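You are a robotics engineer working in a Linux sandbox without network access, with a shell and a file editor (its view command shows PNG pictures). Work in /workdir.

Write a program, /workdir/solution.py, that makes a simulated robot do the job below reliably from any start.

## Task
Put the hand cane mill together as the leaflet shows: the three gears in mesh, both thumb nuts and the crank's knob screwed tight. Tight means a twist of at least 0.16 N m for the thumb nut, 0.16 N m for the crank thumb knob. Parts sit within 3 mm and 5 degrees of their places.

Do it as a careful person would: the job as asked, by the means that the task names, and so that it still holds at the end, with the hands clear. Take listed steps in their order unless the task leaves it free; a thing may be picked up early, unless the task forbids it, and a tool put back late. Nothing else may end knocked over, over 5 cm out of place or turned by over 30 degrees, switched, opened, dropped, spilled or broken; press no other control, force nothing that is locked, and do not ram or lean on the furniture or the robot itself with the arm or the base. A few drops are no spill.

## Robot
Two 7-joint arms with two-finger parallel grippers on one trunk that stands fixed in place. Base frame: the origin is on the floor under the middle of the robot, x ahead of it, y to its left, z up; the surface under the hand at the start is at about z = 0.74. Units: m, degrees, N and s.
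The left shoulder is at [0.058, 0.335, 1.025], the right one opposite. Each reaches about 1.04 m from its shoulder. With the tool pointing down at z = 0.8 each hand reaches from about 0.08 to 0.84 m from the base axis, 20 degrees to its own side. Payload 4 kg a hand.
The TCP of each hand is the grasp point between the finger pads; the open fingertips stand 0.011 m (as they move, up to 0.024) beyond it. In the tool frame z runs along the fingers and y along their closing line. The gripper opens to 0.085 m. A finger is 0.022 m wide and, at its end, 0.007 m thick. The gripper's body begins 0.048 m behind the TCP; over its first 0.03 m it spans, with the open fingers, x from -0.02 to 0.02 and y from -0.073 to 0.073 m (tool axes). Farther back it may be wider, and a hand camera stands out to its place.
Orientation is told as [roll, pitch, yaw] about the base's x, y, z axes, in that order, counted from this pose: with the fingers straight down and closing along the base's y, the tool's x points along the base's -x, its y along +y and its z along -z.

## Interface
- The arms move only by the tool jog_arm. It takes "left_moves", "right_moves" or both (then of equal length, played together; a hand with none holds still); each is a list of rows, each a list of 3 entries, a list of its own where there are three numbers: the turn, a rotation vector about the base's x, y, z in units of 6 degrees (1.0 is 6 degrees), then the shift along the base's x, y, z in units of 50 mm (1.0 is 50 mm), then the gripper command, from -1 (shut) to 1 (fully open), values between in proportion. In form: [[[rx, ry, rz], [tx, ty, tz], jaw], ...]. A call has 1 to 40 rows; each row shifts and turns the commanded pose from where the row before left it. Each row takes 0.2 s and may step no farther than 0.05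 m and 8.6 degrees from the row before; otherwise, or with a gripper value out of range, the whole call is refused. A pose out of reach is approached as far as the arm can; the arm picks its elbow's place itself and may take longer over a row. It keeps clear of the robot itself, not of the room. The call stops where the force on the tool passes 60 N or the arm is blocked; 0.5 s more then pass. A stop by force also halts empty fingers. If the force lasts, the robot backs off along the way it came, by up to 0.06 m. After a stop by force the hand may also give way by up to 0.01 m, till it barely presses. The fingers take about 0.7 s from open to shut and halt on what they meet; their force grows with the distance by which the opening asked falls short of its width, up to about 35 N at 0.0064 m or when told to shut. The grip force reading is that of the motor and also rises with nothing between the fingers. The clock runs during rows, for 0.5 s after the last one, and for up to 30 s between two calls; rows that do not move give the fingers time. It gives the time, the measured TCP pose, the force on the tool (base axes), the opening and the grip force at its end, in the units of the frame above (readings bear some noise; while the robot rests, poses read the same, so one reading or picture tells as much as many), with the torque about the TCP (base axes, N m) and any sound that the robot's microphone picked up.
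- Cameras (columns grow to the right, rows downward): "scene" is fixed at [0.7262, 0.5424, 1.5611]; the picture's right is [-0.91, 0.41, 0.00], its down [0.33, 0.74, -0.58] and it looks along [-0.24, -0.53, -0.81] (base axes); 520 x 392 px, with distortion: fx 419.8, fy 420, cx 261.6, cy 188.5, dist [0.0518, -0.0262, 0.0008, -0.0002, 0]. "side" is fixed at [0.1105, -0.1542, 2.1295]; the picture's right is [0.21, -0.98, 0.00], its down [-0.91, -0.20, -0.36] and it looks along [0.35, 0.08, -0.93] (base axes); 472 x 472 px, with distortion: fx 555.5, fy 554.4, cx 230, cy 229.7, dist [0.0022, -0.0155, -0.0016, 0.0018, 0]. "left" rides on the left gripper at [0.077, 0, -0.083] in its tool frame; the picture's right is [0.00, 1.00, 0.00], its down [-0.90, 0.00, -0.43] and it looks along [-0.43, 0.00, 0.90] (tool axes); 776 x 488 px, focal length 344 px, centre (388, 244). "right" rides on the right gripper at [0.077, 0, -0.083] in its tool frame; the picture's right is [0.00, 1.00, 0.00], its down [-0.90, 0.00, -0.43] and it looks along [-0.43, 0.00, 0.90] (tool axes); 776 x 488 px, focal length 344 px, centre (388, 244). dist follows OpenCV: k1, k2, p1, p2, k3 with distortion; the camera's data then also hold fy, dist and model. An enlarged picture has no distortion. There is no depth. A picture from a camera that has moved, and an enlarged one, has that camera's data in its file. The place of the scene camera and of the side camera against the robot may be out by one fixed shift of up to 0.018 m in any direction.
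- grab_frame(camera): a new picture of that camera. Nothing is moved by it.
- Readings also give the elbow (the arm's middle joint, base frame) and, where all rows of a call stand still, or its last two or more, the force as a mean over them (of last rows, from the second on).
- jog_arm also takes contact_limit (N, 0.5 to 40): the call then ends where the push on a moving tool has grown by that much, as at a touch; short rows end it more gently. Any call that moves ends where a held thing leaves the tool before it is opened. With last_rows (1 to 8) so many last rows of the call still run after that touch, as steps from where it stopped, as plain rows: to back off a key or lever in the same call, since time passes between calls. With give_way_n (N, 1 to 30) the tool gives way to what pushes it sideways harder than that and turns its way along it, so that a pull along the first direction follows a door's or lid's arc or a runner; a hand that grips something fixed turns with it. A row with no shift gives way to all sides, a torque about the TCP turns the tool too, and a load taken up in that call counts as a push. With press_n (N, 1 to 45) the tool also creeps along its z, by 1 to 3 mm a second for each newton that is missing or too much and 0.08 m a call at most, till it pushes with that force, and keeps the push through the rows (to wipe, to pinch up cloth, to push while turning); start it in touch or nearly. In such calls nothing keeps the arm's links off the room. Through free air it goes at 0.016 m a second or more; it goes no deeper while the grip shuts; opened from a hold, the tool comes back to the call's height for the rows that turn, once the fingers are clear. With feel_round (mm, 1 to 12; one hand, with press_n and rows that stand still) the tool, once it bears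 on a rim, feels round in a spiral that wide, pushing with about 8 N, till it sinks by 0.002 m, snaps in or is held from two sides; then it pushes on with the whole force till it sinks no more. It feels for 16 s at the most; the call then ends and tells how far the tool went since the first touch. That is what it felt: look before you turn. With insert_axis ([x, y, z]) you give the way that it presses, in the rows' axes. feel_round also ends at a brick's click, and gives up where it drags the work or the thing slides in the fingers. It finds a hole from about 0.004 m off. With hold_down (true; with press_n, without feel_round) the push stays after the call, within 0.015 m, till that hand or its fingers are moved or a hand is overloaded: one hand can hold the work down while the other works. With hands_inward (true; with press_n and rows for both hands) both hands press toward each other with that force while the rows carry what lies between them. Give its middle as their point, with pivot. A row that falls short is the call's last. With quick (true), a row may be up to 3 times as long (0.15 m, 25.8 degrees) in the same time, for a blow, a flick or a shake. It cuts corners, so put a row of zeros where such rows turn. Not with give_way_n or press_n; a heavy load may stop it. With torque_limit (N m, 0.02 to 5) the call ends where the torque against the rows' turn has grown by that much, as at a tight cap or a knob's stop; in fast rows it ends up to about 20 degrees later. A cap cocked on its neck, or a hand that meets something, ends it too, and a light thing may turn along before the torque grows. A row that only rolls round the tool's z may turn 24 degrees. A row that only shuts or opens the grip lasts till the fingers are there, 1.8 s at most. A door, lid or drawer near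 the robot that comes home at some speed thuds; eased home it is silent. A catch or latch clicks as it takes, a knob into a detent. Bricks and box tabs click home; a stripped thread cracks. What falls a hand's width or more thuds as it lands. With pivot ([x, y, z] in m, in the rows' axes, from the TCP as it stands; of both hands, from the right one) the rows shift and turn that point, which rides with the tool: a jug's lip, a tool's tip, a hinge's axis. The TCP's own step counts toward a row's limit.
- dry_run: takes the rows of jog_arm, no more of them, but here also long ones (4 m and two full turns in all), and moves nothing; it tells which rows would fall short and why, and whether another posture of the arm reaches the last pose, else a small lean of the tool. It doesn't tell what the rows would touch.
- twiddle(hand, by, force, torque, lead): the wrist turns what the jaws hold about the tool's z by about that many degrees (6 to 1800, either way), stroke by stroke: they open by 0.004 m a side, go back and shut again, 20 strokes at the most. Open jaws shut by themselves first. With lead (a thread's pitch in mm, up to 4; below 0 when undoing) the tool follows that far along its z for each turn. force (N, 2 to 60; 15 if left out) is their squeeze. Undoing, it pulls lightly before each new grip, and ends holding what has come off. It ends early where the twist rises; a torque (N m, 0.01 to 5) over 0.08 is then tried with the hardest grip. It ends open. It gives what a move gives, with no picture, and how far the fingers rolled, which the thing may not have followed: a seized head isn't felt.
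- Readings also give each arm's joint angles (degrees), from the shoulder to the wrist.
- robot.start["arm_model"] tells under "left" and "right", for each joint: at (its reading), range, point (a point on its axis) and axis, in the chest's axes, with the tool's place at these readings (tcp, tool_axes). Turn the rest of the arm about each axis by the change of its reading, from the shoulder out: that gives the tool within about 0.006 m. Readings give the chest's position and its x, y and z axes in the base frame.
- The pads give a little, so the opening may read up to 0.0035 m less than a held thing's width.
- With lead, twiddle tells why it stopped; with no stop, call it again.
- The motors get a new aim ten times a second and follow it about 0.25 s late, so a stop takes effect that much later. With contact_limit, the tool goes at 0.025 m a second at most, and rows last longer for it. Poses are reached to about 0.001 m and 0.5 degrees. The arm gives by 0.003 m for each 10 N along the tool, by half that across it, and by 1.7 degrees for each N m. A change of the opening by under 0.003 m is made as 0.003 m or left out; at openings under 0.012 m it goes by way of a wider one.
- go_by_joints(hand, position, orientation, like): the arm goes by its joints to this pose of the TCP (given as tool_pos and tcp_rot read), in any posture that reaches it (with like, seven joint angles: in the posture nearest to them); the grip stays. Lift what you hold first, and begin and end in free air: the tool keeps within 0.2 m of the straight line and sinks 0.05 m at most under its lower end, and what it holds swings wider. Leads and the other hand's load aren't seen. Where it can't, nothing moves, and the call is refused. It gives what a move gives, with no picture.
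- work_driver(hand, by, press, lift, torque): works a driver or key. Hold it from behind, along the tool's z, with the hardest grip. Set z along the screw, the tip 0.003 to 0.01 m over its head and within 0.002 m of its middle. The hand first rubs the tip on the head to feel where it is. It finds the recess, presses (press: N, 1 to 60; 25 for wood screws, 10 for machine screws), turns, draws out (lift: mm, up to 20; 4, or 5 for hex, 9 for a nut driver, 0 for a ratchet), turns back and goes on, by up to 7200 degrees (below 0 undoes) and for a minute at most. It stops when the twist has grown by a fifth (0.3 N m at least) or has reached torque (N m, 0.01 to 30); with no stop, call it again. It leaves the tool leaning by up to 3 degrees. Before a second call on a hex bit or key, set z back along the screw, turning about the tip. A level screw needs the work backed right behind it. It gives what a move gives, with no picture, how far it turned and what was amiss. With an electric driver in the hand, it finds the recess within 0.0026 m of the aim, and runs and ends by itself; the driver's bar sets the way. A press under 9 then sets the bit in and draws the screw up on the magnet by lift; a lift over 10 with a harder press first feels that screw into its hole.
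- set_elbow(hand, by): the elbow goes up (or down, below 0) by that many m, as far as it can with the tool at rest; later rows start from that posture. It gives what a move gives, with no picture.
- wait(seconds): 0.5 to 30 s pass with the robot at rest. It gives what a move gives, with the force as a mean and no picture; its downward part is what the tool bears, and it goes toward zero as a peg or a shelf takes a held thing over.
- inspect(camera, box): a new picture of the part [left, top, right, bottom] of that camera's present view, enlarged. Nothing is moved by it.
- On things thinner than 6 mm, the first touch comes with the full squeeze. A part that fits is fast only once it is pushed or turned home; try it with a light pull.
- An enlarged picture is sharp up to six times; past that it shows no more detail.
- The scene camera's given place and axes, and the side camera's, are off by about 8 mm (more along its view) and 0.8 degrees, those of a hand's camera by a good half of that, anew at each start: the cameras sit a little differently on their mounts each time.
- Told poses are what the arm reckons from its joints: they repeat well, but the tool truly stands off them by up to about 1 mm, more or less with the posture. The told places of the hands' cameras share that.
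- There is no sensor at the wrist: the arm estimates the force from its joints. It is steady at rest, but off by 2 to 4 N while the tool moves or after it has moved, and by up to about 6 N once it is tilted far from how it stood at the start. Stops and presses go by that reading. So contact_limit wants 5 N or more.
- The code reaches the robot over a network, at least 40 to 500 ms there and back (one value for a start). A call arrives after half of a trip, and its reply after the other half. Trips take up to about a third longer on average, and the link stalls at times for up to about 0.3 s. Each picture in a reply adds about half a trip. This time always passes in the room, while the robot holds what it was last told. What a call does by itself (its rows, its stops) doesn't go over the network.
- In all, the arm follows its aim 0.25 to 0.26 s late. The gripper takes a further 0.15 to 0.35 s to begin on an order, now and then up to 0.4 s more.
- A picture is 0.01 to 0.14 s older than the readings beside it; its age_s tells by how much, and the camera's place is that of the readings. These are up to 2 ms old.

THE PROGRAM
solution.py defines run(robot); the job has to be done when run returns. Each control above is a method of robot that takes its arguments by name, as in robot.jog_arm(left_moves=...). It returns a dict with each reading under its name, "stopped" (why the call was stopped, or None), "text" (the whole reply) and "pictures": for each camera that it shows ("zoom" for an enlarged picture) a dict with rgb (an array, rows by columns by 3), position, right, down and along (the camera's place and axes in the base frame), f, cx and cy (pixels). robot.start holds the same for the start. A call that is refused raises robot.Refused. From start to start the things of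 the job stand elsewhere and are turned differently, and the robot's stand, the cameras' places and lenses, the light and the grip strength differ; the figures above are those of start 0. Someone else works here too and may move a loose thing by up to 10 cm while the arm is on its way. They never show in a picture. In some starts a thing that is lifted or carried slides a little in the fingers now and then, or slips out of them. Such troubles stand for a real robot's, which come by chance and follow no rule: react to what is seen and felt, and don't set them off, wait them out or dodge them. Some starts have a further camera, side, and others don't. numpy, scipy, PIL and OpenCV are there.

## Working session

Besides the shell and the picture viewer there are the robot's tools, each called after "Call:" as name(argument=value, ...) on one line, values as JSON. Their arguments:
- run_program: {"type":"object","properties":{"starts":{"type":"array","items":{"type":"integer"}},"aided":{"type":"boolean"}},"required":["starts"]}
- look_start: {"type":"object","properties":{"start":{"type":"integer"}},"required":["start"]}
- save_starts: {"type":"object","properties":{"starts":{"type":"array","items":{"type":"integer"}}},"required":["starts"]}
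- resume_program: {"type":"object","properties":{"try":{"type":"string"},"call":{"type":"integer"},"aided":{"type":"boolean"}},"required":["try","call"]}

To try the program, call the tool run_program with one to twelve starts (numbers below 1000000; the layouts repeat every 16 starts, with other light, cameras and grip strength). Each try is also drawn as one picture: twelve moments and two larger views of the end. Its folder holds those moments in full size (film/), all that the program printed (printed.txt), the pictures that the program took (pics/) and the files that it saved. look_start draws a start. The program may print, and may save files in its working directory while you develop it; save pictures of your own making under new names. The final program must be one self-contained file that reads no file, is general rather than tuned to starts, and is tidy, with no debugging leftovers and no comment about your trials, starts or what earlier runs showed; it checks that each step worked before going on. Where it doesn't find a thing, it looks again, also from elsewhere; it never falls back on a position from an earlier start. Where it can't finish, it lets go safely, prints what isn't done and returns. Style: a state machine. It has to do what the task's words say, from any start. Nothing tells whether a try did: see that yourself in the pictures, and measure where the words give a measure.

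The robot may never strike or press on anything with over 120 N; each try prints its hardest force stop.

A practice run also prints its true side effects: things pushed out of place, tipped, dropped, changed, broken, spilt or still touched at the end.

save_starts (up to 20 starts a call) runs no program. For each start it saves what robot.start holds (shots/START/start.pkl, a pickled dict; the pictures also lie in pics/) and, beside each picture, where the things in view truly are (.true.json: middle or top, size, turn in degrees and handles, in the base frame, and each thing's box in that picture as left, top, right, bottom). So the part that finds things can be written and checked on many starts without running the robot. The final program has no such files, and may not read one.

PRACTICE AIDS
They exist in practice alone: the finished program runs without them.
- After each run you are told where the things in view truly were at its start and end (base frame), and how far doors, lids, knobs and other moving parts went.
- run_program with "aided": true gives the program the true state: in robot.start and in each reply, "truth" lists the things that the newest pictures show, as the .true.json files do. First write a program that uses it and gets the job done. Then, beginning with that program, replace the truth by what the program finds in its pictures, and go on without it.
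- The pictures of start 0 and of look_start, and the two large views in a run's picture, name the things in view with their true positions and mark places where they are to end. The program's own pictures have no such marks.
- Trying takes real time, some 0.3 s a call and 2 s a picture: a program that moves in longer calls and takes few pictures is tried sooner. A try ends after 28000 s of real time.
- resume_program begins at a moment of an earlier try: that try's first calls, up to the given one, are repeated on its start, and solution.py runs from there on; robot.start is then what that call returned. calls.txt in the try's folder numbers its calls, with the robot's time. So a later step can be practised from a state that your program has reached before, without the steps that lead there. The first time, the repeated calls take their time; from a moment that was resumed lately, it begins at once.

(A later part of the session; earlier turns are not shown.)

```bash
cd /workdir; cat src/60_job.py
```

```text
# ---------------------------------------------------------------- the job

LOOKOUT = 60 * MM
THREAD_START = 9.5 * MM
SQUARE_PLAY = 3.5
TWISTS = (0.25,) * 6 + (0.19,) * 3
MOST_TROUBLES = 12


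class State(enum.Enum):
    EXPLORE = enum.auto()
    SEEK = enum.auto()
    CHOOSE = enum.auto()
    EXAMINE = enum.auto()
    TAKE = enum.auto()
    PASS = enum.auto()
    SET_DOWN = enum.auto()
    STEADY = enum.auto()
    CARRY = enum.auto()
    AIM = enum.auto()
    INSERT = enum.auto()
    SCREW = enum.auto()
    RELEASE = enum.auto()
    PRESS = enum.auto()
    CHECK = enum.auto()
    RECOVER = enum.auto()
    FINISH = enum.auto()
    END = enum.auto()


class Job:
    """The state machine: each state's method does one thing and returns the next state."""

    def __init__(self, robot):
        self.link = Link(robot)
        self.arms = left, right = Arm(self.link, "left"), Arm(self.link, "right")
        left.other, right.other = right, left
        self.scene = self.step = self.planner = self.taking = self.placing = None
        self.arm = self.part = self.seat = self.steadier = None
        self.keying, self.clearing = 0.0, False
        self.troubles = self.troubles_in_hand = self.searches = self.sought = 0

    def run(self):
        state = State.EXPLORE
        state = DEV.__dict__.get('first', state)  #DEV
        while state is not State.END:
            DEV.enter(self, state)  #DEV
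            try:
                state = getattr(self, "on_" + state.name.lower())()
            except (Trouble, ValueError, IndexError, cv2.error) as trouble:
                DEV.log('TROUBLE', trouble if isinstance(trouble, Trouble) else __import__('traceback').format_exc())  #DEV
                print(f"{state.name.lower()}: {trouble}")
                self.troubles += 1
                state = State.RECOVER if self.troubles <= MOST_TROUBLES else State.FINISH

    def open_steps(self):
        return [step for step in STEPS if not (self.scene and self.scene.seated_at(step))]

    # ---- finding the parts

    def on_explore(self):
        base, views = find_base(self.arms), []
        for arm in self.arms[::-1]:
            park(unexplored(base), arm.other)
            calibration = calibrate(unexplored(base), arm)
            taken = survey(unexplored(calibration.base), arm)
            calibration.refine(taken)
            base = calibration.base if arm.side < 0 else base
            arm.bias = calibration.base.p - base.p
            views += [view.shifted(-arm.bias) for view in taken]
        DEV.survey(views, base)  #DEV
        scene = Scene(base)
        scene.clutter = [find_leaflet(scene, views), *find_cloths(scene, views)]
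        find_parts(scene, views)
        self.scene = scene
        return State.SEEK if any(map(scene.missing, KINDS)) else State.CHOOSE

    def on_seek(self):
        """Look for the missing parts: round the places where they were, else all over the table."""
        scene = self.scene
        self.part = None
        for arm in self.arms:
            if arm.pose.p[2] < TABLE_HEIGHT + TALLEST_PART + 50 * MM:
                arm.move(within_reach(arm, arm.aim.raised(TABLE_HEIGHT + TALLEST_PART + 60 * MM - arm.aim.p[2])))
            arm.set_jaws(FULL_OPENING)
        while self.sought < len(scene.vacated):
            part, self.sought = scene.vacated[self.sought], self.sought + 1
            if scene.missing(part.kind):
                spot = np.append(part.middle[:2], TABLE_HEIGHT + 20 * MM)
                arm = min(self.arms, key=lambda arm: np.linalg.norm(arm.shoulder - spot))
                park(wary(scene), arm.other)
                views = [arm.look().shifted(-arm.bias)
                         for _ in look_around(wary(scene), arm, spot, (0.33, 0.38), (0, 20, 30), 3)]
                DEV.survey(views, scene.base)  #DEV
                forget_absent(scene, views)
                find_parts(scene, views, (spot, 0.2))
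        if any(map(scene.missing, KINDS)):
            self.searches += 1
            offset, views = 0.08 * (self.searches % 3 - 0.5), []
            for arm in self.arms:
                park(wary(scene), arm.other)
                views += [view.shifted(-arm.bias) for view in survey(wary(scene), arm, offset)]
            DEV.survey(views, scene.base)  #DEV
            forget_absent(scene, views)
            find_parts(scene, views)
            self.sought = len(scene.vacated)
        return State.CHOOSE

    def plan(self, parts):
        """Choose one of the parts, an arm and a grip, and tell whether that can be done."""
        self.planner = Planner(self.scene, self.step)
        self.taking = self.planner.best_taking(self.arms, parts)
        if self.taking:
            self.arm, self.part = self.taking.arm, self.taking.part
            DEV.log('plan', self.step.kind.name, self.arm.name, 'cost', self.taking.cost, 'width', self.taking.grip.width, self.taking.grip.opening, 'lean', angle_between((self.part.pose @ self.taking.grip.tool).axis, -UP), 'at', self.part.middle * 1000, 'tilt', self.part.pose.tilt)  #DEV
        return bool(self.taking)

    def on_choose(self):
        """Choose the next part of the leaflet, or a part that has to be put out of its way first."""
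        scene, self.part, self.clearing = self.scene, None, False
        if not self.open_steps():
            return State.FINISH
        self.step = step = self.open_steps()[0]
        parts = scene.loose(step.kind)
        if not parts:
            return State.SEEK if self.searches < 3 else State.FINISH
        begun = [part for part in parts if over_seat(part, scene.base @ step.seat)]
        if self.plan(begun or parts):
            return State.TAKE if begun else State.EXAMINE
        for other in filter(None, (in_the_way(scene, self.arms, step, part) for part in parts)):
            self.step, self.clearing = next(later for later in self.open_steps() if later.kind is other.kind), True
            if self.plan([other]):
                return State.EXAMINE
        scene.forget(parts[0])
        raise Trouble(f"no grip is found for the {step.kind.name}")

    def on_examine(self):
        """See from two sides exactly how the chosen part lies, and whether its neighbours are still there."""
        scene, arm, part, close, wide = self.scene, self.arm, self.part, [], []
        park(scene, arm.other)
        arm.set_jaws(FULL_OPENING)
        for _ in look_around(scene, arm, part.middle, (0.23, 0.29), (0, 20, 35), 2, part):
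            close.append(arm.look(part.middle, 1.1 * part.shape.radius + 14 * MM))
            wide.append(arm.look())
        found = identify(scene, part, close)
        DEV.log('examined', found.kind.name, found.score, (found.pose(found.kind.shape.middle) - part.middle) * 1000, 'tilt', found.pose.tilt); [DEV.show('exam%d' % k, v, [(found.kind.shape, found.pose)], scene.occluders(part)) for k, v in enumerate(close)]; DEV.survey(close, scene.base, 'exam')  #DEV
        if found.score < 0.3:
            scene.forget(part)
            raise Trouble(f"the {part.kind.name} is not where it was")
        part.pose = found.pose
        if found.kind is not part.kind and scene.loose(found.kind):
            part.trade_kinds(scene.loose(found.kind)[0])
            raise Trouble(f"the {found.kind.name} was taken for another roller")
        if forget_absent(scene, wide):
            raise Trouble("a part has been moved")
        if not self.plan([part]):
            raise Trouble(f"no grip is found for the {part.kind.name}")
        return State.TAKE

    # ---- getting hold of the part

    def grasp(self, arm, grip):
        """Come to the part, look at it closely and pinch it."""
        part = self.part
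        arm.span = grip.width
        arm.set_jaws(grip.opening)
        travel(self.scene, arm, (part.pose @ grip.tool).backed(STANDOFF))
        view = arm.look(part.middle, part.shape.radius * 1.2 + 8 * MM)
        fit = refit(part, view, self.scene.occluders(part), arm.other.load is part)
        DEV.log('refit', fit.support, (fit.pose.p - part.pose.p) * 1000, rotvec(fit.pose.R @ part.pose.R.T)); DEV.show('take', view, [(part.shape, fit.pose)])  #DEV
        if fit.support < 0.3:
            raise Trouble(f"the {part.kind.name} doesn't show where it was")
        part.pose = fit.pose
        tool = part.pose @ grip.tool
        arm.move(tool.backed(35 * MM))
        arm.feel(tool, 10)
        arm.set_jaws(0)
        DEV.log('shut', arm.read('gripper_width') * 1000, arm.read('grip_force'), tool.local(arm.pose.p) * 1000, arm.read('ft_force'))  #DEV
        if not arm.pinching:
            arm.shunned.append(tool)
            raise Trouble(f"the {part.kind.name} is not between the fingers")
        arm.load, self.troubles_in_hand = part, 0
        arm.hold = grip.hold.shifted(arm.pose.local(tool.p) * [1, 0, 1])

    def let_go(self, arm, back=STANDOFF):
        arm.load = None
        arm.set_jaws(max(arm.opening, arm.span + 2 * LETTING_GO + 1))
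        arm.move(arm.aim.backed(back), 0.02)

    def look_at_load(self):
        """See how the part sits in the fingers, and tell whether that has changed much."""
        arm, part, before = self.arm, self.part, self.arm.hold
        if not arm.pinching:
            raise Trouble(f"the {part.kind.name} has slipped")
        view = arm.look(part.middle, part.shape.radius * 1.15 + 3 * MM)
        fit = refit_held(part, arm.pose, view)
        DEV.show('hold', view, [(part.shape, fit.pose)])  #DEV
        if fit.support > 0.3:
            part.pose, arm.hold = fit.pose, arm.pose.inverse() @ fit.pose
        return (before.gap(arm.hold) > (3 * MM, 4)).any()

    def on_take(self):
        arm = self.arm
        park(self.scene, arm.other)
        self.grasp(arm, self.taking.grip)
        self.seat = self.scene.base @ self.step.seat
        if self.threaded_on():
            return State.STEADY if self.step.kind is KNOB else State.SCREW
        on_mill = over_seat(self.part, self.seat)
        arm.move(arm.aim.raised(self.step.entry * MM + HOVER if on_mill else 30 * MM), 0.015)
        self.look_at_load()
        return State.CARRY

    def on_pass(self):
        """Hand the part over to the other arm."""
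        giver, taker = self.arm, self.arm.other
        meeting = self.planner.meeting(giver, self.part, giver.hold, giver.span)
        if meeting is None:
            return State.SET_DOWN
        DEV.log('meeting', meeting.cost, meeting.grip.width, meeting.pose.p * 1000, (meeting.pose @ giver.hold.inverse()).axis, (meeting.pose @ meeting.grip.tool).axis)  #DEV
        park(self.scene, taker)
        travel(self.scene, giver, meeting.pose @ giver.hold.inverse())
        if self.look_at_load():
            return State.CARRY
        self.grasp(taker, meeting.grip)
        self.arm = taker
        self.let_go(giver)
        park(self.scene, giver)
        self.look_at_load()
        return State.CARRY

    def on_set_down(self):
        """Rest the part on a free place, to take it anew."""
        arm = self.arm
        park(self.scene, arm.other)
        tool = setting_down(self.scene, arm).tool
        if tool is None:
            raise Trouble(f"there is no place for the {self.part.kind.name}")
        travel(self.scene, arm, tool.raised(30 * MM))
        arm.feel(tool.raised(-8 * MM), 6)
        self.let_go(arm)
        self.troubles += 1
        return State.CHOOSE if self.troubles <= MOST_TROUBLES else State.FINISH

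    def on_steady(self):
        """Have the other hand keep the crank from turning with the knob."""
        arm, crank = self.arm.other, self.scene.seated_at(STEPS[-2])
        tool = steadying(self.scene, arm, crank, self.scene.base @ self.step.seat).tool
        if tool is None:
            raise Trouble("the crank can't be held")
        arm.span, self.steadier = 31, None
        arm.set_jaws(arm.span + 2 * SIDE_ROOM)
        travel(self.scene, arm, tool.backed(STANDOFF))
        arm.move(tool.backed(25 * MM))
        arm.feel(tool, 8)
        arm.set_jaws(0)
        DEV.log('steady', arm.read('gripper_width') * 1000, tool.axis, tool.R[:, 0], arm.read('ft_force'))  #DEV
        if not arm.pinching:
            arm.shunned.append(tool)
            raise Trouble("the crank's counterweight is not between the fingers")
        self.steadier = arm
        return State.SCREW if self.threaded_on() else State.CARRY

    # ---- bringing it to its seat

    def on_carry(self):
        arm = self.arm
        if self.clearing:
            return State.SET_DOWN
        self.placing = self.planner.placing(arm, self.part, arm.hold, arm.span)
        DEV.log('placing', self.placing.cost, self.placing.drop * 1000)  #DEV
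        if self.placing is NOWHERE:
            return State.PASS
        if self.step.kind is KNOB and not self.steadier:
            return State.STEADY
        self.seat = self.placing.tool @ arm.hold
        if not self.steadier:
            park(self.scene, arm.other)
        lookout = within_reach(arm, self.placing.tool.raised(self.step.entry * MM + LOOKOUT))
        if self.step.kind in KEYED:
            lookout = peeking(arm, lookout, self.seat.raised(12 * MM).p)
        travel(self.scene, arm, lookout)
        if self.look_at_load():
            raise Trouble(f"the {self.part.kind.name} has shifted in the fingers")
        return State.AIM

    def on_aim(self):
        arm, step, scene, seat = self.arm, self.step, self.scene, self.seat
        held = [(self.part.shape, self.part.pose)]
        view = arm.look(seat.raised(step.entry * MM / 2).p, 0.07)
        fit = fit_pose(scene.mill(), scene.base, [view], stiffness((0.8, 0.8, 0.5), 0.03), 1.2, held)
        shift = fit.pose.p - scene.base.p
        DEV.log('mill', fit.support, shift * 1000); DEV.show('mill', view, [(scene.mill(), fit.pose)], held)  #DEV
        self.keying = 0.0
        if step.kind in KEYED:
            roller = scene.roller_under(seat)
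            view = arm.look(seat.raised(12 * MM).p, 0.025)
            others = held + [(shape, pose.shifted(shift)) for shape, pose in scene.occluders(roller, self.part)]
            fit = refit_square(roller, shift, view, others)
            DEV.log('square', fit.support, fit.count, fit.pose.yaw, 'was', roller.pose.yaw, (fit.pose.p - roller.pose.p - shift) * 1000); DEV.show('square', view, [(SQUARES[roller.kind], fit.pose)], others)  #DEV
            if fit.support > 0.35 and fit.count > 40:
                shift[:2] = (fit.pose.p - roller.pose.p)[:2]
                roller.pose = Pose(roller.pose.p, turn_z(fit.pose.yaw))
            self.keying = wrap(roller.pose.yaw - seat.yaw, 90)
        self.seat = seat.shifted(shift)
        entering = (self.seat.spun(self.keying) @ arm.hold.inverse()).raised(step.entry * MM)
        midway = within_reach(arm, entering.raised(LOOKOUT * 0.7))
        arm.follow(leg(arm.aim, midway, 0.03) + leg(midway, entering.raised(HOVER), 0.03))
        if self.look_at_load():
            raise Trouble(f"the {self.part.kind.name} has shifted in the fingers")
        return State.INSERT

    def height(self):
        """How far the part in the hand is above its seat."""
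        return self.part.pose.p[2] - self.seat.p[2]

    def threaded_on(self):
        return self.step.kind in THREADED and over_seat(self.part, self.seat) and self.height() < THREAD_START

    def spin(self, degrees):
        """Turn the part in the hand about the upright."""
        arm = self.arm
        goal = arm.aim.turned(turn_z(degrees), (arm.aim @ arm.hold).p)
        count = 1 + int(abs(degrees) / 4)
        arm.follow([arm.aim.turned(turn_z(degrees * (k + 1) / count), (goal @ arm.hold).p) for k in range(count)])

    def lower(self, height, enough, remedies):
        """Bring the part down to a height above its seat, trying the remedies where it catches above enough."""
        for remedy in [*remedies, None]:
            self.arm.feel(self.arm.aim.raised(height - self.height()), 8)
            DEV.log('down', 'left', self.height() * 1000, 'xy', (self.part.pose.p - self.seat.p)[:2] * 1000, 'force', self.arm.read('ft_force'))  #DEV
            if self.height() < enough:
                return
            if remedy:
                remedy()
        raise Trouble(f"the {self.part.kind.name} won't go down")

    def on_insert(self):
        arm, step = self.arm, self.step
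        above = self.seat.spun(self.keying).raised((step.entry + 3) * MM)
        arm.settle(above @ arm.hold.inverse(), above.p, 0.5 * MM)
        feel_round = functools.partial(arm.press, 12, feel_round=3)
        remedies = [feel_round, feel_round]

        def wiggles(*turns):
            def wiggle(degrees):
                arm.move(arm.aim.raised(1.5 * MM))
                self.spin(degrees)
            return [functools.partial(wiggle, degrees) for degrees in turns]

        if step.kind in THREADED:
            self.lower(2 * MM, THREAD_START, remedies)
            return State.SCREW
        if step.kind in KEYED:
            on_square = 12.5 * MM if step.kind is GEAR else 2 * MM
            self.lower(on_square, on_square + 2.5 * MM, wiggles(5, -10, 5) + remedies)
            overshoot = np.sign(self.keying) * min(abs(self.keying), SQUARE_PLAY)
            self.spin(wrap(self.seat.yaw - self.part.pose.yaw) - overshoot)
            self.spin(overshoot)
            remedies = wiggles(5, -10, 15, -20)
        if step.kind is BUSH:
            remedies.insert(0, functools.partial(arm.press, 25))
        drop = self.placing.drop
        self.lower(drop or -1.5 * MM, max(drop + 2 * MM, 5 * MM), remedies)
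        return State.RELEASE

    def pinch_anew(self):
        """Let go of the nut on its thread, and take it again as squarely as the arm can."""
        arm = self.arm
        arm.set_jaws(arm.span + 2 * SIDE_ROOM)
        arm.move(most_upright(arm, arm.aim, arm.aim(arm.hold(self.part.shape.middle))), 0.01)
        arm.set_jaws(0)
        DEV.log('anew', angle_between(arm.pose.axis, -UP), arm.read('gripper_width') * 1000, (arm.pose(arm.hold(self.part.shape.middle)) - self.seat(self.part.shape.middle)) * 1000, arm.read('ft_force'))  #DEV
        if not arm.pinching:
            raise Trouble(f"the {self.part.kind.name} is not between the fingers")

    def on_screw(self):
        """Run the nut down until it resists, give it a firm last turn, and feel whether it holds."""
        arm = self.arm
        arm.twiddle(120, TWISTS[0])
        for twist in TWISTS:
            self.pinch_anew()
            if arm.twiddle(1800, twist):
                opening = arm.opening
                arm.move(arm.aim.spun(-20))
                arm.move(arm.aim.spun(4))
                arm.set_jaws(0)
                arm.play([arm.aim.spun(3 * k) for k in (1, 2, 3, 4, 5, 6, 6, 6)])
                arm.set_jaws(opening)
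                if arm.twiddle(90, twist):
                    self.part.tight = True
                    return State.RELEASE
        raise Trouble(f"the {self.part.kind.name} won't get tight")

    def on_release(self):
        self.let_go(self.arm)
        if self.steadier:
            self.let_go(self.steadier)
            self.steadier = None
        return State.PRESS if self.step.kind is BUSH else State.CHECK

    def on_press(self):
        """Push a bush home with the shut fingertips."""
        scene, top = self.scene, (self.scene.base @ self.step.seat).raised(BUSH_HEIGHT * MM).p
        options = {arm: pressing(scene, arm, self.part, top + arm.bias) for arm in self.arms}
        self.arm = arm = min(options, key=lambda arm: options[arm].cost + 20 * (arm is not self.arm))
        tool = options[arm].tool
        if tool is None:
            raise Trouble("the bush can't be reached to press it")
        park(scene, arm.other)
        arm.set_jaws(0)
        travel(scene, arm, tool.raised(16 * MM))
        arm.feel(tool.raised(-3 * MM), 8)
        DEV.log('press touch', arm.name, (arm.pose.p - tool.p) * 1000, arm.read('ft_force'))  #DEV
        for newtons in (25, 35, 45, 45):
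            arm.press(newtons, 10)
            DEV.log('pressed', (arm.pose.p - tool.p) * 1000, arm.read('ft_force'))  #DEV
            arm.move(tool.raised(max(arm.pose.p[2] - tool.p[2], 0) + 6 * MM), 0.005)
            arm.feel(tool.raised(-3 * MM), 8)
            DEV.log('press touch', (arm.pose.p - tool.p) * 1000, arm.read('ft_force'))  #DEV
            if arm.pose.p[2] - tool.p[2] < MM:
                break
        arm.move(arm.aim.raised(10 * MM), 0.01)
        arm.opening = 40
        arm.move(arm.aim.backed(STANDOFF - 20 * MM), 0.02)
        return State.CHECK

    def on_check(self):
        """See whether the part sits in its place; where in doubt, look from two more sides."""
        scene, arm, part, step = self.scene, self.arm, self.part, self.step
        seat = scene.base @ step.seat
        seat = seat.spun(Pose(R=seat.R.T @ part.pose.R).yaw)
        middle, radius = seat(part.shape.middle), part.shape.radius * 1.2 + 25 * MM
        fit = sitting(scene, part, seat, step.entry, [arm.look(middle, radius)])
        if fit.support < 0.3 or fit.pose.p[2] - seat.p[2] > 2.5 * MM:
            part.pose = seat.raised(step.entry * MM / 2)
            arm.set_jaws(FULL_OPENING)
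            views = [arm.look(middle, radius) for _ in look_around(scene, arm, middle, (0.25, 0.3), (35, 50), 2, part)]
            fit = sitting(scene, part, seat, step.entry, views)
        part.pose = fit.pose
        if fit.support < 0.25:
            scene.forget(part)
            raise Trouble(f"the {part.kind.name} is not in its place")
        if fit.pose.p[2] - seat.p[2] > 2.8 * MM or (step.kind in THREADED and not part.tight):
            self.part = None
            raise Trouble(f"the {part.kind.name} is not home")
        part.pose, part.step, part.margin = seat.spun(Pose(R=seat.R.T @ fit.pose.R).yaw), step, 1.2 * MM
        if step.kind in KEYED:
            roller = scene.roller_under(seat)
            roller.pose = Pose(roller.pose.p, part.pose.R)
        self.troubles = self.searches = 0
        for arm in self.arms:
            arm.shunned = []
        return State.CHOOSE

    # ---- when something went wrong, and at the end

    def withdraw(self, arm):
        """Open an empty hand and draw it back, if it is close to anything."""
        P = arm.pose(fingers_shape(arm.width).skin)
        if any(thing.distance(P) < 20 * MM for thing in self.scene.things() + [arm.other.body]):
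            arm.set_jaws(max(arm.opening, arm.span + 2 * SIDE_ROOM, arm.width + 4))
            arm.move(within_reach(arm, arm.aim.backed(STANDOFF)), 0.02)

    def on_recover(self):
        """Get the hands clear, and go on from where the part now is."""
        scene, part = self.scene, self.part
        if scene is None:
            return State.EXPLORE
        self.steadier, dropped = None, False
        for arm in sorted(self.arms, key=lambda arm: arm.load is not None):
            arm.play([arm.aim] * 3)
            if arm.load and not (arm.opening == 0 and arm.width > max(arm.span / 3, 2)):
                arm.load, dropped = None, True
            if arm.load:
                self.arm, arm.span = arm, arm.span if arm.pinching else arm.width
            else:
                self.withdraw(arm)
        seat = self.step and scene.base @ self.step.seat
        if self.arm and self.arm.load:
            clear = seat.p[2] + self.step.entry * MM + 2 * HOVER if over_seat(part, seat) else part.pose.p[2] + HOVER
            self.arm.move(within_reach(self.arm, self.arm.aim.raised(max(clear - part.pose.p[2], 0))), 0.015)
            self.troubles_in_hand += 1
            return State.CARRY if self.troubles_in_hand % 4 else State.SET_DOWN
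        if part in scene.parts and over_seat(part, seat):
            return State.CHECK
        if dropped and part in scene.parts:
            scene.forget(part)
        return State.SEEK if self.sought < len(scene.vacated) else State.CHOOSE

    def on_finish(self):
        """Leave nothing in the hands, take them clear of the work, and tell what isn't done."""
        for arm in self.arms if self.scene else ():
            with contextlib.suppress(Trouble, ValueError, IndexError):
                if arm.load:
                    self.arm, self.part = arm, arm.load
                    self.on_set_down()
                self.withdraw(arm)
                park(self.scene, arm)
        for step in self.open_steps():
            print(f"not done: the {step.kind.name} is not fitted")
        return State.END


def run(robot):
    Job(robot).run()
```

```bash
cd /workdir; cat src/48_finding.py src/46_looking.py src/50_survey.py src/34_calibration.py
```

```text
# ---------------------------------------------------------------- finding the parts

LOOSE = stiffness((4, 4, 2), (5, 5, 10))
MOST_OVERLAP = 4 * MM
SURE = 0.42
Finding = collections.namedtuple("Finding", "score evidence kind pose")


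def resting(shape, R):
    """The shape turned by R, with its lowest point level with the origin and its middle above it."""
    return Pose((*(-R @ shape.middle)[:2], -(shape.skin @ R[2]).min()), R)


@functools.lru_cache(maxsize=None)
def attitudes(kind, tilt, spins=(0,), spacing=3.5 * MM):
    """The part resting at this tilt in all headings, its ends that far apart from one to the next."""
    step = np.degrees(spacing / kind.shape.radius)
    if tilt % 180:
        headings = np.linspace(0, 360, int(360 * np.sin(np.radians(tilt)) ** 0.5 / step), endpoint=False)
        turns = [turn_z(a) @ turn((1, 0, 0), tilt) @ turn_z(b) for a in headings for b in spins]
    else:
        spins = np.arange(0, kind.period, step) if kind.period > 90 else spins
        turns = [turn((1, 0, 0), tilt) @ turn_z(spin) for spin in spins]
    return [resting(kind.shape, R) for R in turns]


def lying(kind):
    return [attitudes(kind, tilt, kind.looks.spins) for tilt in kind.looks.rests]


def leaning(kind):
    return [attitudes(kind, tilt, kind.looks.spins) for tilt in kind.looks.leans]


def tumbled(kind):
    """However the part may have come to rest after a fall, against the mill or on it."""
    step = max(9, int(np.degrees(5 * MM / kind.shape.radius)))
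    if kind.period <= 90:
        return [attitudes(kind, tilt, kind.looks.spins[::2]) for tilt in range(step, 176, step)]
    last = 176 if kind is GUIDE else 120 if kind is CRANK else 80
    return [attitudes(kind, tilt, (spin,), 5 * MM)
            for tilt in range(step, last, step) for spin in range(0, kind.period, 30)]


def footings(scene, top, step, slack, near=None):
    """A grid of the places on a top that are within slack of lying open, all or those near = (spot, radius)."""
    x, y = np.meshgrid(np.arange(*top.x, step / MM), np.arange(*top.y, step / MM))
    spots = scene.base(np.column_stack([x.ravel(), y.ravel(), np.full(x.size, top.z)]) * MM)
    if near:
        spots = spots[np.linalg.norm((spots - near[0])[:, :2], axis=1) < near[1]]
    probes = [(0, 0, 3 * MM)] + [(*turn_z(a)[0, :2] * slack, 3 * MM) for a in range(0, 360, 90)]
    return spots[np.any([scene.depth(spots + probe, scene.fixed[:3]) < 0 for probe in probes], 0)]


def likely_poses(scene, kind, maps, ways, step, near):
    """Poses in which the part's edges and colour roughly agree with the pictures, with their scores."""
    found = []
    for top in scene.tops():
        grid = footings(scene, top, step, 0.7 * kind.shape.radius, near)
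        for poses in ways(kind) if len(grid) else ():
            rise = poses[0](kind.shape.middle)
            seeing = np.array([m.lookup(m.free, grid + rise) for m in maps])
            blobs = sum(m.lookup(m.blobs(kind.looks.tint), grid + rise) / 100 for m in maps)
            likely = np.flatnonzero(blobs > 0.45 * np.maximum(seeing.sum(0), 1))
            likely = likely[scene.depth(grid[likely] + rise, scene.things()) < 0]
            tiles = np.floor((grid[likely, :2] - (near[0][:2] - near[1] if near else 0)) / 0.06) @ (1, 1000)
            for tile in np.unique(tiles):
                members = likely[tiles == tile]
                centre = grid[members].mean(0)
                watching = [m for m, share in zip(maps, seeing[:, members].mean(1)) if share > 0.3]
                watching.sort(key=lambda m: np.linalg.norm(m.view.camera.p - centre))
                found += best_placings(watching[:5], kind.shape, [pose.shifted(centre) for pose in poses],
                                       grid[members] - centre, 2, 3 * step)
    return sorted(found, key=lambda entry: -entry[0])


def colour_share(kind, pose, views, others):
    P, matches = pose(kind.shape.flesh), [np.zeros(1)]
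    for view in views:
        u, v = view.project(P[view.shows(P, others)]).round().astype(int).T
        matches.append(kind.looks.tint.match(view.hsv[v, u]))
    return float(np.concatenate(matches).mean())


def at_rest(scene, kind, pose):
    """The pose made exact, if it is nearly one in which the part lies on a level top."""
    tilt = min(kind.looks.rests, key=lambda rest: abs(rest - pose.tilt))
    if abs(tilt - pose.tilt) > np.degrees(1.5 * MM / kind.shape.radius) + 1:
        return None
    axis = unit(pose.axis * [1, 1, 0]) * np.sin(np.radians(tilt)) + UP * np.cos(np.radians(tilt))
    pose = pose.turned(shortest_turn(pose.axis, axis), pose(kind.shape.middle))
    bottom = pose(kind.shape.skin)[:, 2].min() - scene.base.p[2]
    gap = min((top.z * MM - bottom for top in scene.tops()), key=abs)
    return pose.raised(gap) if abs(gap) < 3 * MM else None


def judge(scene, kind, pose, views, end_mm):
    """Fit a likely pose closely, and rate it by its edges, its colour and the room that it has."""
    others, middle = scene.occluders(), pose(kind.shape.middle)
    views = sorted((view for view in views if view.shows(pose(kind.shape.flesh)).mean() > 0.3),
                   key=lambda view: np.linalg.norm(view.camera.p - middle))[:5]
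    edges = [view.tinted(kind.looks.edge_tint) for view in views]
    fit = fit_pose(kind.shape, pose, edges, LOOSE, 2.0, others, end_mm=end_mm)
    rest = at_rest(scene, kind, fit.pose)
    if rest:
        fit = fit_pose(kind.shape, rest, edges, RESTING, 0.8, others, end_mm=end_mm)
    score = (max(fit.support - (0 if rest else 0.03), 0) * min(1, 0.4 + colour_share(kind, fit.pose, views, others))
             * min(1, 0.4 + 0.3 * sum(view.shows(fit.pose(kind.shape.flesh), others).mean() for view in views))
             * min(1, fit.count / 60) * np.interp(scene.overlap(kind, fit.pose), (MM, MOST_OVERLAP), (1, 0.5), right=0))
    return Finding(score, (score - 0.2) * fit.count, kind, fit.pose)


def findings(scene, kind, maps, ways, step, count, near=None, end_mm=0.5):
    """The likeliest few poses, several to a place, fitted closely."""
    chosen, most_rivals = [], count if near and near[1] < FAR else 6 if ways is tumbled else 3
    for _, pose in likely_poses(scene, kind, maps, ways, step, near):
        middle = pose(kind.shape.middle)
        rivals = [other for other in chosen if np.linalg.norm(other(kind.shape.middle) - middle) < 20 * MM]
        if len(chosen) < count and len(rivals) < most_rivals:
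            chosen.append(pose)
    return [judge(scene, kind, pose, [m.view for m in maps], end_mm) for pose in chosen]


def find_leaflet(scene, views):
    """The leaflet on its stand behind the board; where it doesn't show, all that room counts as taken."""
    maps = [EdgeMap(view, 0.33, 2.5 * MM) for view in views]
    found = []
    for corner, x, y in itertools.product(LEAFLET_CORNERS, (188, 252, 316), range(-128, 129, 64)):
        poses = [scene.base @ at_mm(x, y, TABLE_TOP.z, yaw) for yaw in range(-36, 37, 2)]
        found += best_placings(maps, corner, poses, grid_shifts(32 * MM, 4 * MM), 3, 12 * MM)
    fits = [fit_pose(LEAFLET, pose, views, stiffness((5, 5, 0.3), (0.1, 0.1, 2)), 5, end_mm=0.8)
            for _, pose in sorted(found, key=lambda entry: -entry[0])[:16]]
    fit = max(fits, key=lambda fit: fit.support)
    DEV.log('leaflet', fit.support, scene.base.local(fit.pose.p) * 1000, fit.pose.yaw)  #DEV
    return Thing(LEAFLET, fit.pose, 5) if fit.support > 0.45 else Thing(BACKGROUND, scene.base, 5)


def find_cloths(scene, views):
    """Boxes round the orange patches on the table that are too large for a part."""
    x, y = np.meshgrid(np.arange(*TABLE_TOP.x, 5), np.arange(TABLE_TOP.y[0] - 100, TABLE_TOP.y[1], 5))
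    grid = np.column_stack([x.ravel(), y.ravel(), np.full(x.size, TABLE_TOP.z + 15)])
    P, votes, seeing = scene.base(grid * MM), np.zeros(len(grid)), np.zeros(len(grid))
    for view in views:
        seen = view.shows(P)
        u, v = view.project(P[seen]).round().astype(int).T
        votes[seen] += ORANGE.match(view.hsv[v, u])
        seeing += seen
    mask = (votes > 0.5 * np.maximum(seeing, 1)).reshape(x.shape).astype(np.uint8)
    mask = cv2.morphologyEx(cv2.morphologyEx(mask, cv2.MORPH_CLOSE, np.ones((3, 3))), cv2.MORPH_OPEN, np.ones((7, 7)))
    count, labels = cv2.connectedComponents(mask)
    cloths = []
    for patch in (grid[labels.ravel() == label, :2] for label in range(1, count)):
        if len(patch) * 5 * 5 > 80 * 80:
            middle, (length, width), yaw = cv2.minAreaRect(patch.astype(np.float32))
            shape = box_shape((-length / 2, length / 2), (-width / 2, width / 2), (0, 50))
            cloths.append(Thing(shape, scene.base @ at_mm(*middle, TABLE_TOP.z, yaw), 1))
            DEV.log('cloth', np.array(middle), length, width, yaw)  #DEV
    return cloths


def sort_rollers(scene, views):
    """Call that one of the loose rollers long which the long shape suits best."""
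    def gain(part):
        rest = scene.without(part)
        return np.diff([judge(rest, kind, part.pose, views, 0.5).evidence for kind in (SHORT_ROLLER, LONG_ROLLER)])[0]

    for long in scene.loose(LONG_ROLLER):
        long.trade_kinds(max([long] + scene.loose(SHORT_ROLLER), key=gain))


def adopt(scene, found, least):
    """Take the best findings for the missing parts, as far as they are rated above least and have room."""
    for score, _, kind, pose in sorted(found, key=lambda finding: -finding.score):
        if score > least and scene.missing(kind) and scene.overlap(kind, pose) < MOST_OVERLAP:
            scene.parts.append(Part(kind, pose))
            DEV.log('found', kind.name, score, pose(kind.shape.middle) * 1000, 'tilt', pose.tilt)  #DEV


def find_parts(scene, views, near=None, least=0.27):
    """Add those of the missing parts that show in the views; near = (spot, radius) searches only there, but harder."""
    def doubted(finding):
        middle = finding.pose(finding.kind.shape.middle)
        refuted = sum(np.linalg.norm(part.middle - middle) < 8 * MM for part in scene.vacated)
        return finding._replace(score=finding.score * 0.75 ** refuted)

    maps = [EdgeMap(view, view.camera.p[2] - TABLE_HEIGHT, 1.4 * MM) for view in views]
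    for family in FAMILIES:
        found = []
        for ways in (lying, leaning, tumbled) if near else (lying, leaning):
            for kind in filter(scene.missing, family):
                step = 4 * MM if kind.shape.radius > 50 * MM else 3 * MM
                count = 3 * scene.missing(kind) + (12 if ways is tumbled else 5)
                found += map(doubted, findings(scene, kind, maps, ways, step, count, near))
                DEV.log('  search', kind.name, ways.__name__, np.array(sorted((f.score for f in found), reverse=True)[:10]), 'cpu %.0f' % (time.process_time() - DEV.t0))  #DEV
            adopt(scene, found, SURE)
        adopt(scene, found, least)
    sort_rollers(scene, views)


def forget_absent(scene, views):
    """Forget the loose parts that the views should show but don't, and tell whether there were any."""
    absent = []
    for part in scene.loose(*KINDS):
        others = scene.occluders(part)
        clear = [view for view in views if view.shows(part.pose(part.shape.flesh), others).mean() > 0.8
                 and np.linalg.norm(view.camera.p - part.middle) < 0.45]
        if len(clear) > 1:
            edges = [view.tinted(part.kind.looks.edge_tint) for view in clear]
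            fit = fit_pose(part.shape, part.pose, edges, stiffness(1.5, 2), 1.5, others, end_mm=0.5)
            if fit.support < 0.2 or colour_share(part.kind, fit.pose, clear, others) < 0.2:
                absent.append(part)
                DEV.log('absent', part.kind.name, part.middle * 1000, fit.support, colour_share(part.kind, fit.pose, clear, others))  #DEV
    for part in absent:
        scene.forget(part)
    return bool(absent)


def with_square(finding, kind, views, others):
    """The finding as a part of this kind, turned to where its square shows and rated by that square."""
    pose, known = finding.pose, stiffness(0.3, (0.1, 0.1, 0.3 if kind is GEAR else 8), finding.pose.R)
    fits = [fit_pose(SQUARES[kind], pose.spun(spin), views, known, 0.8, others)
            for spin in range(0, 90, 30 if kind is GEAR else 10)]
    best = max(fits, key=lambda fit: fit.support)
    DEV.log('   squares', kind.name, np.array([f.support for f in fits]))  #DEV
    return Finding(finding.score, best.support, kind, pose.spun(Pose(R=pose.R.T @ best.pose.R).yaw))


def identify(scene, part, views):
    """What lies where the part is thought to be, and exactly how, by close views of that place."""
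    scene, family = scene.without(part), next(family for family in FAMILIES if part.kind in family)
    maps = [EdgeMap(view, np.linalg.norm(view.camera.p - part.middle), 0.8 * MM) for view in views]
    near = part.middle, (18 if part.kind in ROLLERS else 9) * MM
    found = [judge(scene, kind, part.pose, views, 0.2) for kind in family]
    for ways in lying, leaning, tumbled:
        if ways is not tumbled or max(finding.score for finding in found) < 0.55:
            for kind in family:
                found += findings(scene, kind, maps, ways, 1.8 * MM, 4, near, 0.2)
    enough = 0.9 * max(finding.score for finding in found)
    best = max((finding for finding in found if finding.score >= enough), key=lambda finding: finding.evidence)
    DEV.log('   identify', ' | '.join('%s %.2f %.0f t%.0f' % (f.kind.name[0], f.score, f.evidence, f.pose.tilt) for f in sorted(found, key=lambda f: -f.score)[:7]))  #DEV
    if best.kind in SQUARES:
        best = max((with_square(best, kind, views, scene.occluders()) for kind in family),
                   key=lambda finding: finding.evidence + 0.04 * (finding.kind is part.kind))
    if best.kind is SLEEVE and dot(best.pose.axis, UP - 0.5 * unit(best.pose.p * [1, 1, 0])) < 0:
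        best = best._replace(pose=best.pose @ Pose(2 * SLEEVE.shape.middle, turn((1, 0, 0), 180)))
    return best
# ---------------------------------------------------------------- looking at a part closely

RESTING = stiffness((4, 4, 0.3), (0.15, 0.15, 10))
OFFERED = stiffness(2, (1, 1, 3))


def refit(part, view, others, offered):
    """The pose of a part that lies about or is held out by the other hand, near where it is thought to be."""
    spins = (0, -4, 4, -8, 8) if part.kind.period else (0,)
    known, across = (OFFERED, view.camera.p - part.middle) if offered else (RESTING, UP)
    return align(part.shape, [part.pose.spun(spin) for spin in spins], [view.tinted(part.kind.looks.edge_tint)],
                 6 * MM, known, 3, others, across)


def refit_square(roller, shift, view, others):
    """A seated roller's pose, by the square end of its shaft."""
    shape, known = SQUARES[roller.kind], stiffness((0.6, 0.6, 0.4), (0.1, 0.1, 10))
    fits = [fit_pose(shape, roller.pose.shifted(shift).spun(spin), [view], known, 1.0, others)
            for spin in range(0, 90, 10)]
    return max(fits, key=lambda fit: fit.support)


def refit_held(part, tool, view):
    """The pose of a part between the pads: as it was, unless the picture shows that it slid or swung."""
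    view, closing = view.tinted(part.kind.looks.edge_tint), tool.R[:, 1]
    across = unit(np.cross(closing, part.pose.axis + 0.1 * tool.axis))
    axes = np.column_stack([across, closing, np.cross(across, closing)])
    pinch, skew = tool((0, 0, 0.01)), angle_between(closing, part.pose.axis) - 90
    righted = [part.pose.turned(turn(across, -share * skew), pinch) for share in (0.5, 1) if 2 < abs(skew) < 15]
    same = max((fit_pose(part.shape, pose, [view], stiffness((0.5, 0.3, 0.5), (0.3, 0.5, 1.5), axes), 0.6)
                for pose in [part.pose, *righted]), key=lambda fit: fit.support)
    poses = [part.pose.turned(turn(closing, swing), pinch) for swing in range(-24, 25, 2)]
    shifts = grid_shifts(12 * MM, MM) @ axes[:, [0, 2, 1]].T
    edges = EdgeMap(view, np.linalg.norm(part.middle - view.camera.p), 0.5 * MM)
    fits = [fit_pose(part.shape, pose, [view], stiffness((2, 0.5, 2), (1, 3, 5), axes), 1.0)
            for _, pose in best_placings([edges], part.shape, poses, shifts, 3, 2 * MM)]
    moved = max(fits, key=lambda fit: fit.support)
    DEV.log('   held same', same.support, same.count, (same.pose.p - part.pose.p) @ tool.R * 1000, rotvec(same.pose.R @ part.pose.R.T) @ tool.R, 'moved', moved.support, moved.count, (moved.pose.p - part.pose.p) @ tool.R * 1000, rotvec(moved.pose.R @ part.pose.R.T) @ tool.R)  #DEV
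    return moved if moved.support > same.support + 0.08 else same


def sitting(scene, part, seat, entry, views):
    """How the part sits on the mill: in its seat, unless the views clearly show it higher."""
    mill, others, aligned = scene.mill(), scene.occluders(part), []
    for view in views:
        fit = fit_pose(mill, scene.base, [view], stiffness((0.8, 0.8, 0.5), 0.03), 1.2, [(part.shape, seat)])
        aligned.append(view.shifted(scene.base.p - fit.pose.p).tinted(part.kind.looks.edge_tint))
    known = stiffness((0.4, 0.4, 0.8), (0.7, 0.7, 5))
    home, *higher = [fit_pose(part.shape, seat.raised(height * MM), aligned, known, 1.0, others)
                     for height in np.arange(0, min(entry, 24) + 3, 3)]
    best = max(higher, key=lambda fit: fit.support)
    DEV.log('sitting', home.support, home.count, (home.pose.p - seat.p) * 1000, 'yaw', home.pose.yaw, 'higher', best.support, (best.pose.p - seat.p) * 1000); [DEV.show('check', v, [(part.shape, home.pose)], others) for v in aligned]  #DEV
    return best if best.support > 1.12 * home.support + 0.02 else home

# ---------------------------------------------------------------- getting to know the room

TABLE_HEIGHT = 0.74
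BASE_HEIGHT = 30 * MM
TALLEST_PART = 150 * MM


def parking_pose(arm):
    return Pose((0.48, 0.50 * arm.side, 1.03), turn_z(180 + 20 * arm.side) @ DOWN)


def park(scene, arm):
    if arm.pose.gap(parking_pose(arm))[0] > 0.03:
        travel(scene, arm, parking_pose(arm))
        DEV.log('parked', arm.name, arm.read('joint angles'))  #DEV
    if arm.folded:
        arm.unfold()


def go_to_best(scene, arm, tools, costs):
    """Take the cheapest of these tool poses that is free and can be reached."""
    if arm.folded:
        with contextlib.suppress(NoWay):
            park(scene, arm)
    costs = costs + arm.strain(tools) + 0.04 * angle_between(tools.R[..., 0], arm.pose.R[:, 0])
    things, failures = scene.things(arm.load) + [arm.other.body], 0
    for k in np.argsort(costs)[:min(np.isfinite(costs).sum(), 300)]:
        P = swept(arm.width, [tools[k]])
        if failures < 8 and all(thing.distance(P) > 22 * MM for thing in things):
            try:
                return travel(scene, arm, tools[k])
            except NoWay:
                failures += 1
    raise NoWay(f"the {arm.name} camera finds no place to look from")


def look_down(scene, arm, spot, height=0.33):
    """A whole picture from about straight above a spot."""
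    tools = viewpoints(arm, spot, (height, height + 0.05), (0, 15, 30))
    cameras = tools @ arm.eye
    go_to_best(scene, arm, tools, 2 * angle_between(cameras.axis, -UP) + 100 * (cameras.p[:, 2] - spot[2]))
    return arm.look()


def look_around(scene, arm, target, distances, leans, count, ignoring=None):
    """Come to one viewpoint after another, well apart and with the target in plain sight."""
    tools = viewpoints(arm, target, distances, leans)
    eyes = (tools @ arm.eye).p
    costs = 100 * np.linalg.norm(eyes - target, axis=1)
    for shape, pose in scene.occluders(ignoring):
        for offset in 12 * MM * np.array([(1, 0, 1), (-1, 0, 1), (0, 1, 1), (0, -1, 1)]):
            costs = costs + 15 * shape.hides(pose.local(eyes), pose.local(target + offset))
    for _ in range(count):
        go_to_best(scene, arm, tools, costs)
        yield
        costs = costs + 2 * np.maximum(40 - angle_between(eyes - target, arm.pose(arm.eye.p) - target), 0)


def wary(scene):
    """The scene while parts are unaccounted for: nothing may come as low as the tallest of them."""
    scene = copy.copy(scene)
    scene.clutter = scene.clutter + [Thing(TABLE, scene.base.raised(TALLEST_PART), 5)]
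    return scene


def unexplored(base):
    scene = Scene(base)
    scene.clutter = [Thing(BACKGROUND, base, 5)]
    return wary(scene)


def find_base(arms):
    """Look over the table until the base shows."""
    left, right = arms
    scene = unexplored(Pose((0.75, 0, TABLE_HEIGHT + BASE_HEIGHT)))
    for arm, x, y in ((right, 0.62, -0.17), (right, 0.70, -0.40), (left, 0.62, 0.20), (right, 0.40, -0.17)):
        park(scene, arm.other)
        view = look_down(scene, arm, np.array([x, y, TABLE_HEIGHT]), 0.42)
        poses = [Pose((x, y, scene.base.p[2]), turn_z(yaw)) for yaw in range(-180, 180, 3)]
        placings = best_placings([EdgeMap(view, 0.4, 2.5 * MM)], BASE, poses, grid_shifts(0.24, 0.005), 3, 0.03)
        fit = max((sight_base(view, pose) for _, pose in placings), key=lambda fit: fit.support)
        DEV.log('base', fit.support, fit.pose.p * 1000, fit.pose.yaw)  #DEV
        if fit.support > 0.4:
            return Pose((*fit.pose.p[:2], scene.base.p[2]), turn_z(fit.pose.yaw))
    raise Trouble("the mill's base is nowhere to be seen")


def calibrate(scene, arm):
    """Learn how the hand's camera truly sits, from its view of the pads and from views of the base."""
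    calibration = Calibration(arm.mount, scene.base)
    arm.set_jaws(55)
    pads = arm.look(arm.pose((0.011, 0, -0.004)), 0.034), arm.pose, float(arm.read("gripper_width")) / MM
    arm.set_jaws(FULL_OPENING)
    target = scene.base.raised(0.02).p
    tools = viewpoints(arm, target, (0.28, 0.33), (0, 15, 30, 45), aside=-6)
    costs = 150 * np.linalg.norm(tools.p - target, axis=1)
    for _ in range(7):
        go_to_best(scene, arm, tools, costs)
        view = arm.look(target, 0.115)
        calibration.note_base(view, sight_base(view, scene.base), CLOSE_SIGHT)
        costs = costs + 1.5 * np.maximum(35 - angle_between(tools.axis, arm.pose.axis), 0)
        costs = costs + 0.3 * np.maximum(50 - angle_between(tools.R[..., 1], arm.pose.R[:, 1]), 0)
        if len(calibration.sightings) >= 4 and calibration.solve() < 3:
            calibration.note_pads(*pads)
            if (calibration.anchors or len(calibration.sightings) >= 6) and calibration.solve() < 3:
                return calibration
            calibration.anchors.clear()
    raise Trouble(f"the {arm.name} camera can't be calibrated")


def survey(scene, arm, offset=0.0):
    """Pictures from above of this arm's side of the table."""
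    views = []
    for k, y in enumerate((0, -0.22, -0.44) if arm.side < 0 else (0.22, 0.44)):
        for x in (-0.24, -0.04, 0.16)[::1 if k % 2 else -1]:
            views.append(look_down(scene, arm, scene.base((x - offset, y + offset, -BASE_HEIGHT))))
    return views
# ---------------------------------------------------------------- calibrating a hand's camera

CLOSE_SIGHT = np.repeat([0.5 * MM, np.radians(0.12)], 3)
WIDE_SIGHT = np.concatenate([np.array([0.6, 0.6, 3]) * MM, np.radians([2, 2, 0.2])])
MOUNT_SPREAD = np.repeat([5 * MM, np.radians(0.6)], 3)


def sight_base(view, guess, half_width=12 * MM):
    """The base as this one view has it, whatever the camera's error."""
    heights = [guess.raised(z * MM) for z in (0, -3, 3, -6, 6, -9, 9, -12, 12)]
    return align(BASE, heights, [view], half_width, stiffness(8, 1.5), count=4)


class Calibration:
    """What a camera has seen of the base and of its own pads, which tells how it truly sits."""

    def __init__(self, mount, base):
        self.mount, self.base, self.sightings, self.anchors = mount, base, [], []
        mount.error = Pose()

    def note_base(self, view, fit, noise):
        if fit.support > 0.45:
            self.sightings.append((view.told, view.camera.inverse() @ fit.pose, noise))

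    def note_pads(self, view, tool, width):
        """Find the pads near where the sightings of the base put them."""
        pads, view.blockers = pad_faces_shape(width), []
        shifts = np.array(list(itertools.product(range(-4, 5), repeat=3))) * MM
        placings = best_placings([EdgeMap(view, 0.1, 0.4 * MM)], pads, [tool], shifts, 6, 0.9 * MM)
        fits = [fit_pose(pads, pose, [view], stiffness(5, 0.02), 0.8, end_mm=0.12) for _, pose in placings]
        fit = max(fits, key=lambda fit: fit.support - 30 * tool.gap(fit.pose)[0])
        DEV.log('pads', fit.support, tool.local(fit.pose.p) * 1000)  #DEV
        if fit.support > 0.5 and tool.gap(fit.pose)[0] < 4.5 * MM:
            self.anchors.append((view.told, view.camera.local(fit.pose.p), tool.p))

    def refine(self, views):
        """Take in whole pictures: the base, seen far from their middles, shows how the camera is rolled."""
        level = stiffness((4, 4, 0.05), (0.01, 0.01, 1))
        for view in views:
            if view.shows(self.base(BASE.flesh)).mean() > 0.4:
                self.note_base(view, fit_pose(BASE, self.base, [view], level, 3.0, end_mm=0.3), WIDE_SIGHT)
        self.solve()

    def solve(self):
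        """Set the camera's error and the base so that all agrees; return the discord, about 1 when all is well."""
        def unpack(x):
            return nudged(Pose(), x[:6]), Pose(x[6:9], turn_z(x[9]))

        def misses(x):
            error, base = unpack(x)
            gaps = [difference(told @ error @ seen, base) / noise for told, seen, noise in self.sightings]
            gaps += [((told @ error)(seen) - true) / (0.1 * MM) for told, seen, true in self.anchors]
            return np.concatenate(gaps + [x[:6] / MOUNT_SPREAD])

        start = np.concatenate([np.zeros(6), self.base.p, [self.base.yaw]])
        best = least_squares(misses, start, loss="soft_l1", x_scale="jac")
        self.mount.error, self.base = unpack(best.x)
        DEV.log('calib', len(self.sightings), len(self.anchors), 'mount', self.mount.error.p * 1000, rotvec(self.mount.error.R), 'base', self.base.p * 1000, self.base.yaw, 'discord', np.sqrt(np.mean(best.fun[:-6] ** 2)))  #DEV
        return np.sqrt(np.mean(best.fun[:-6] ** 2))
```

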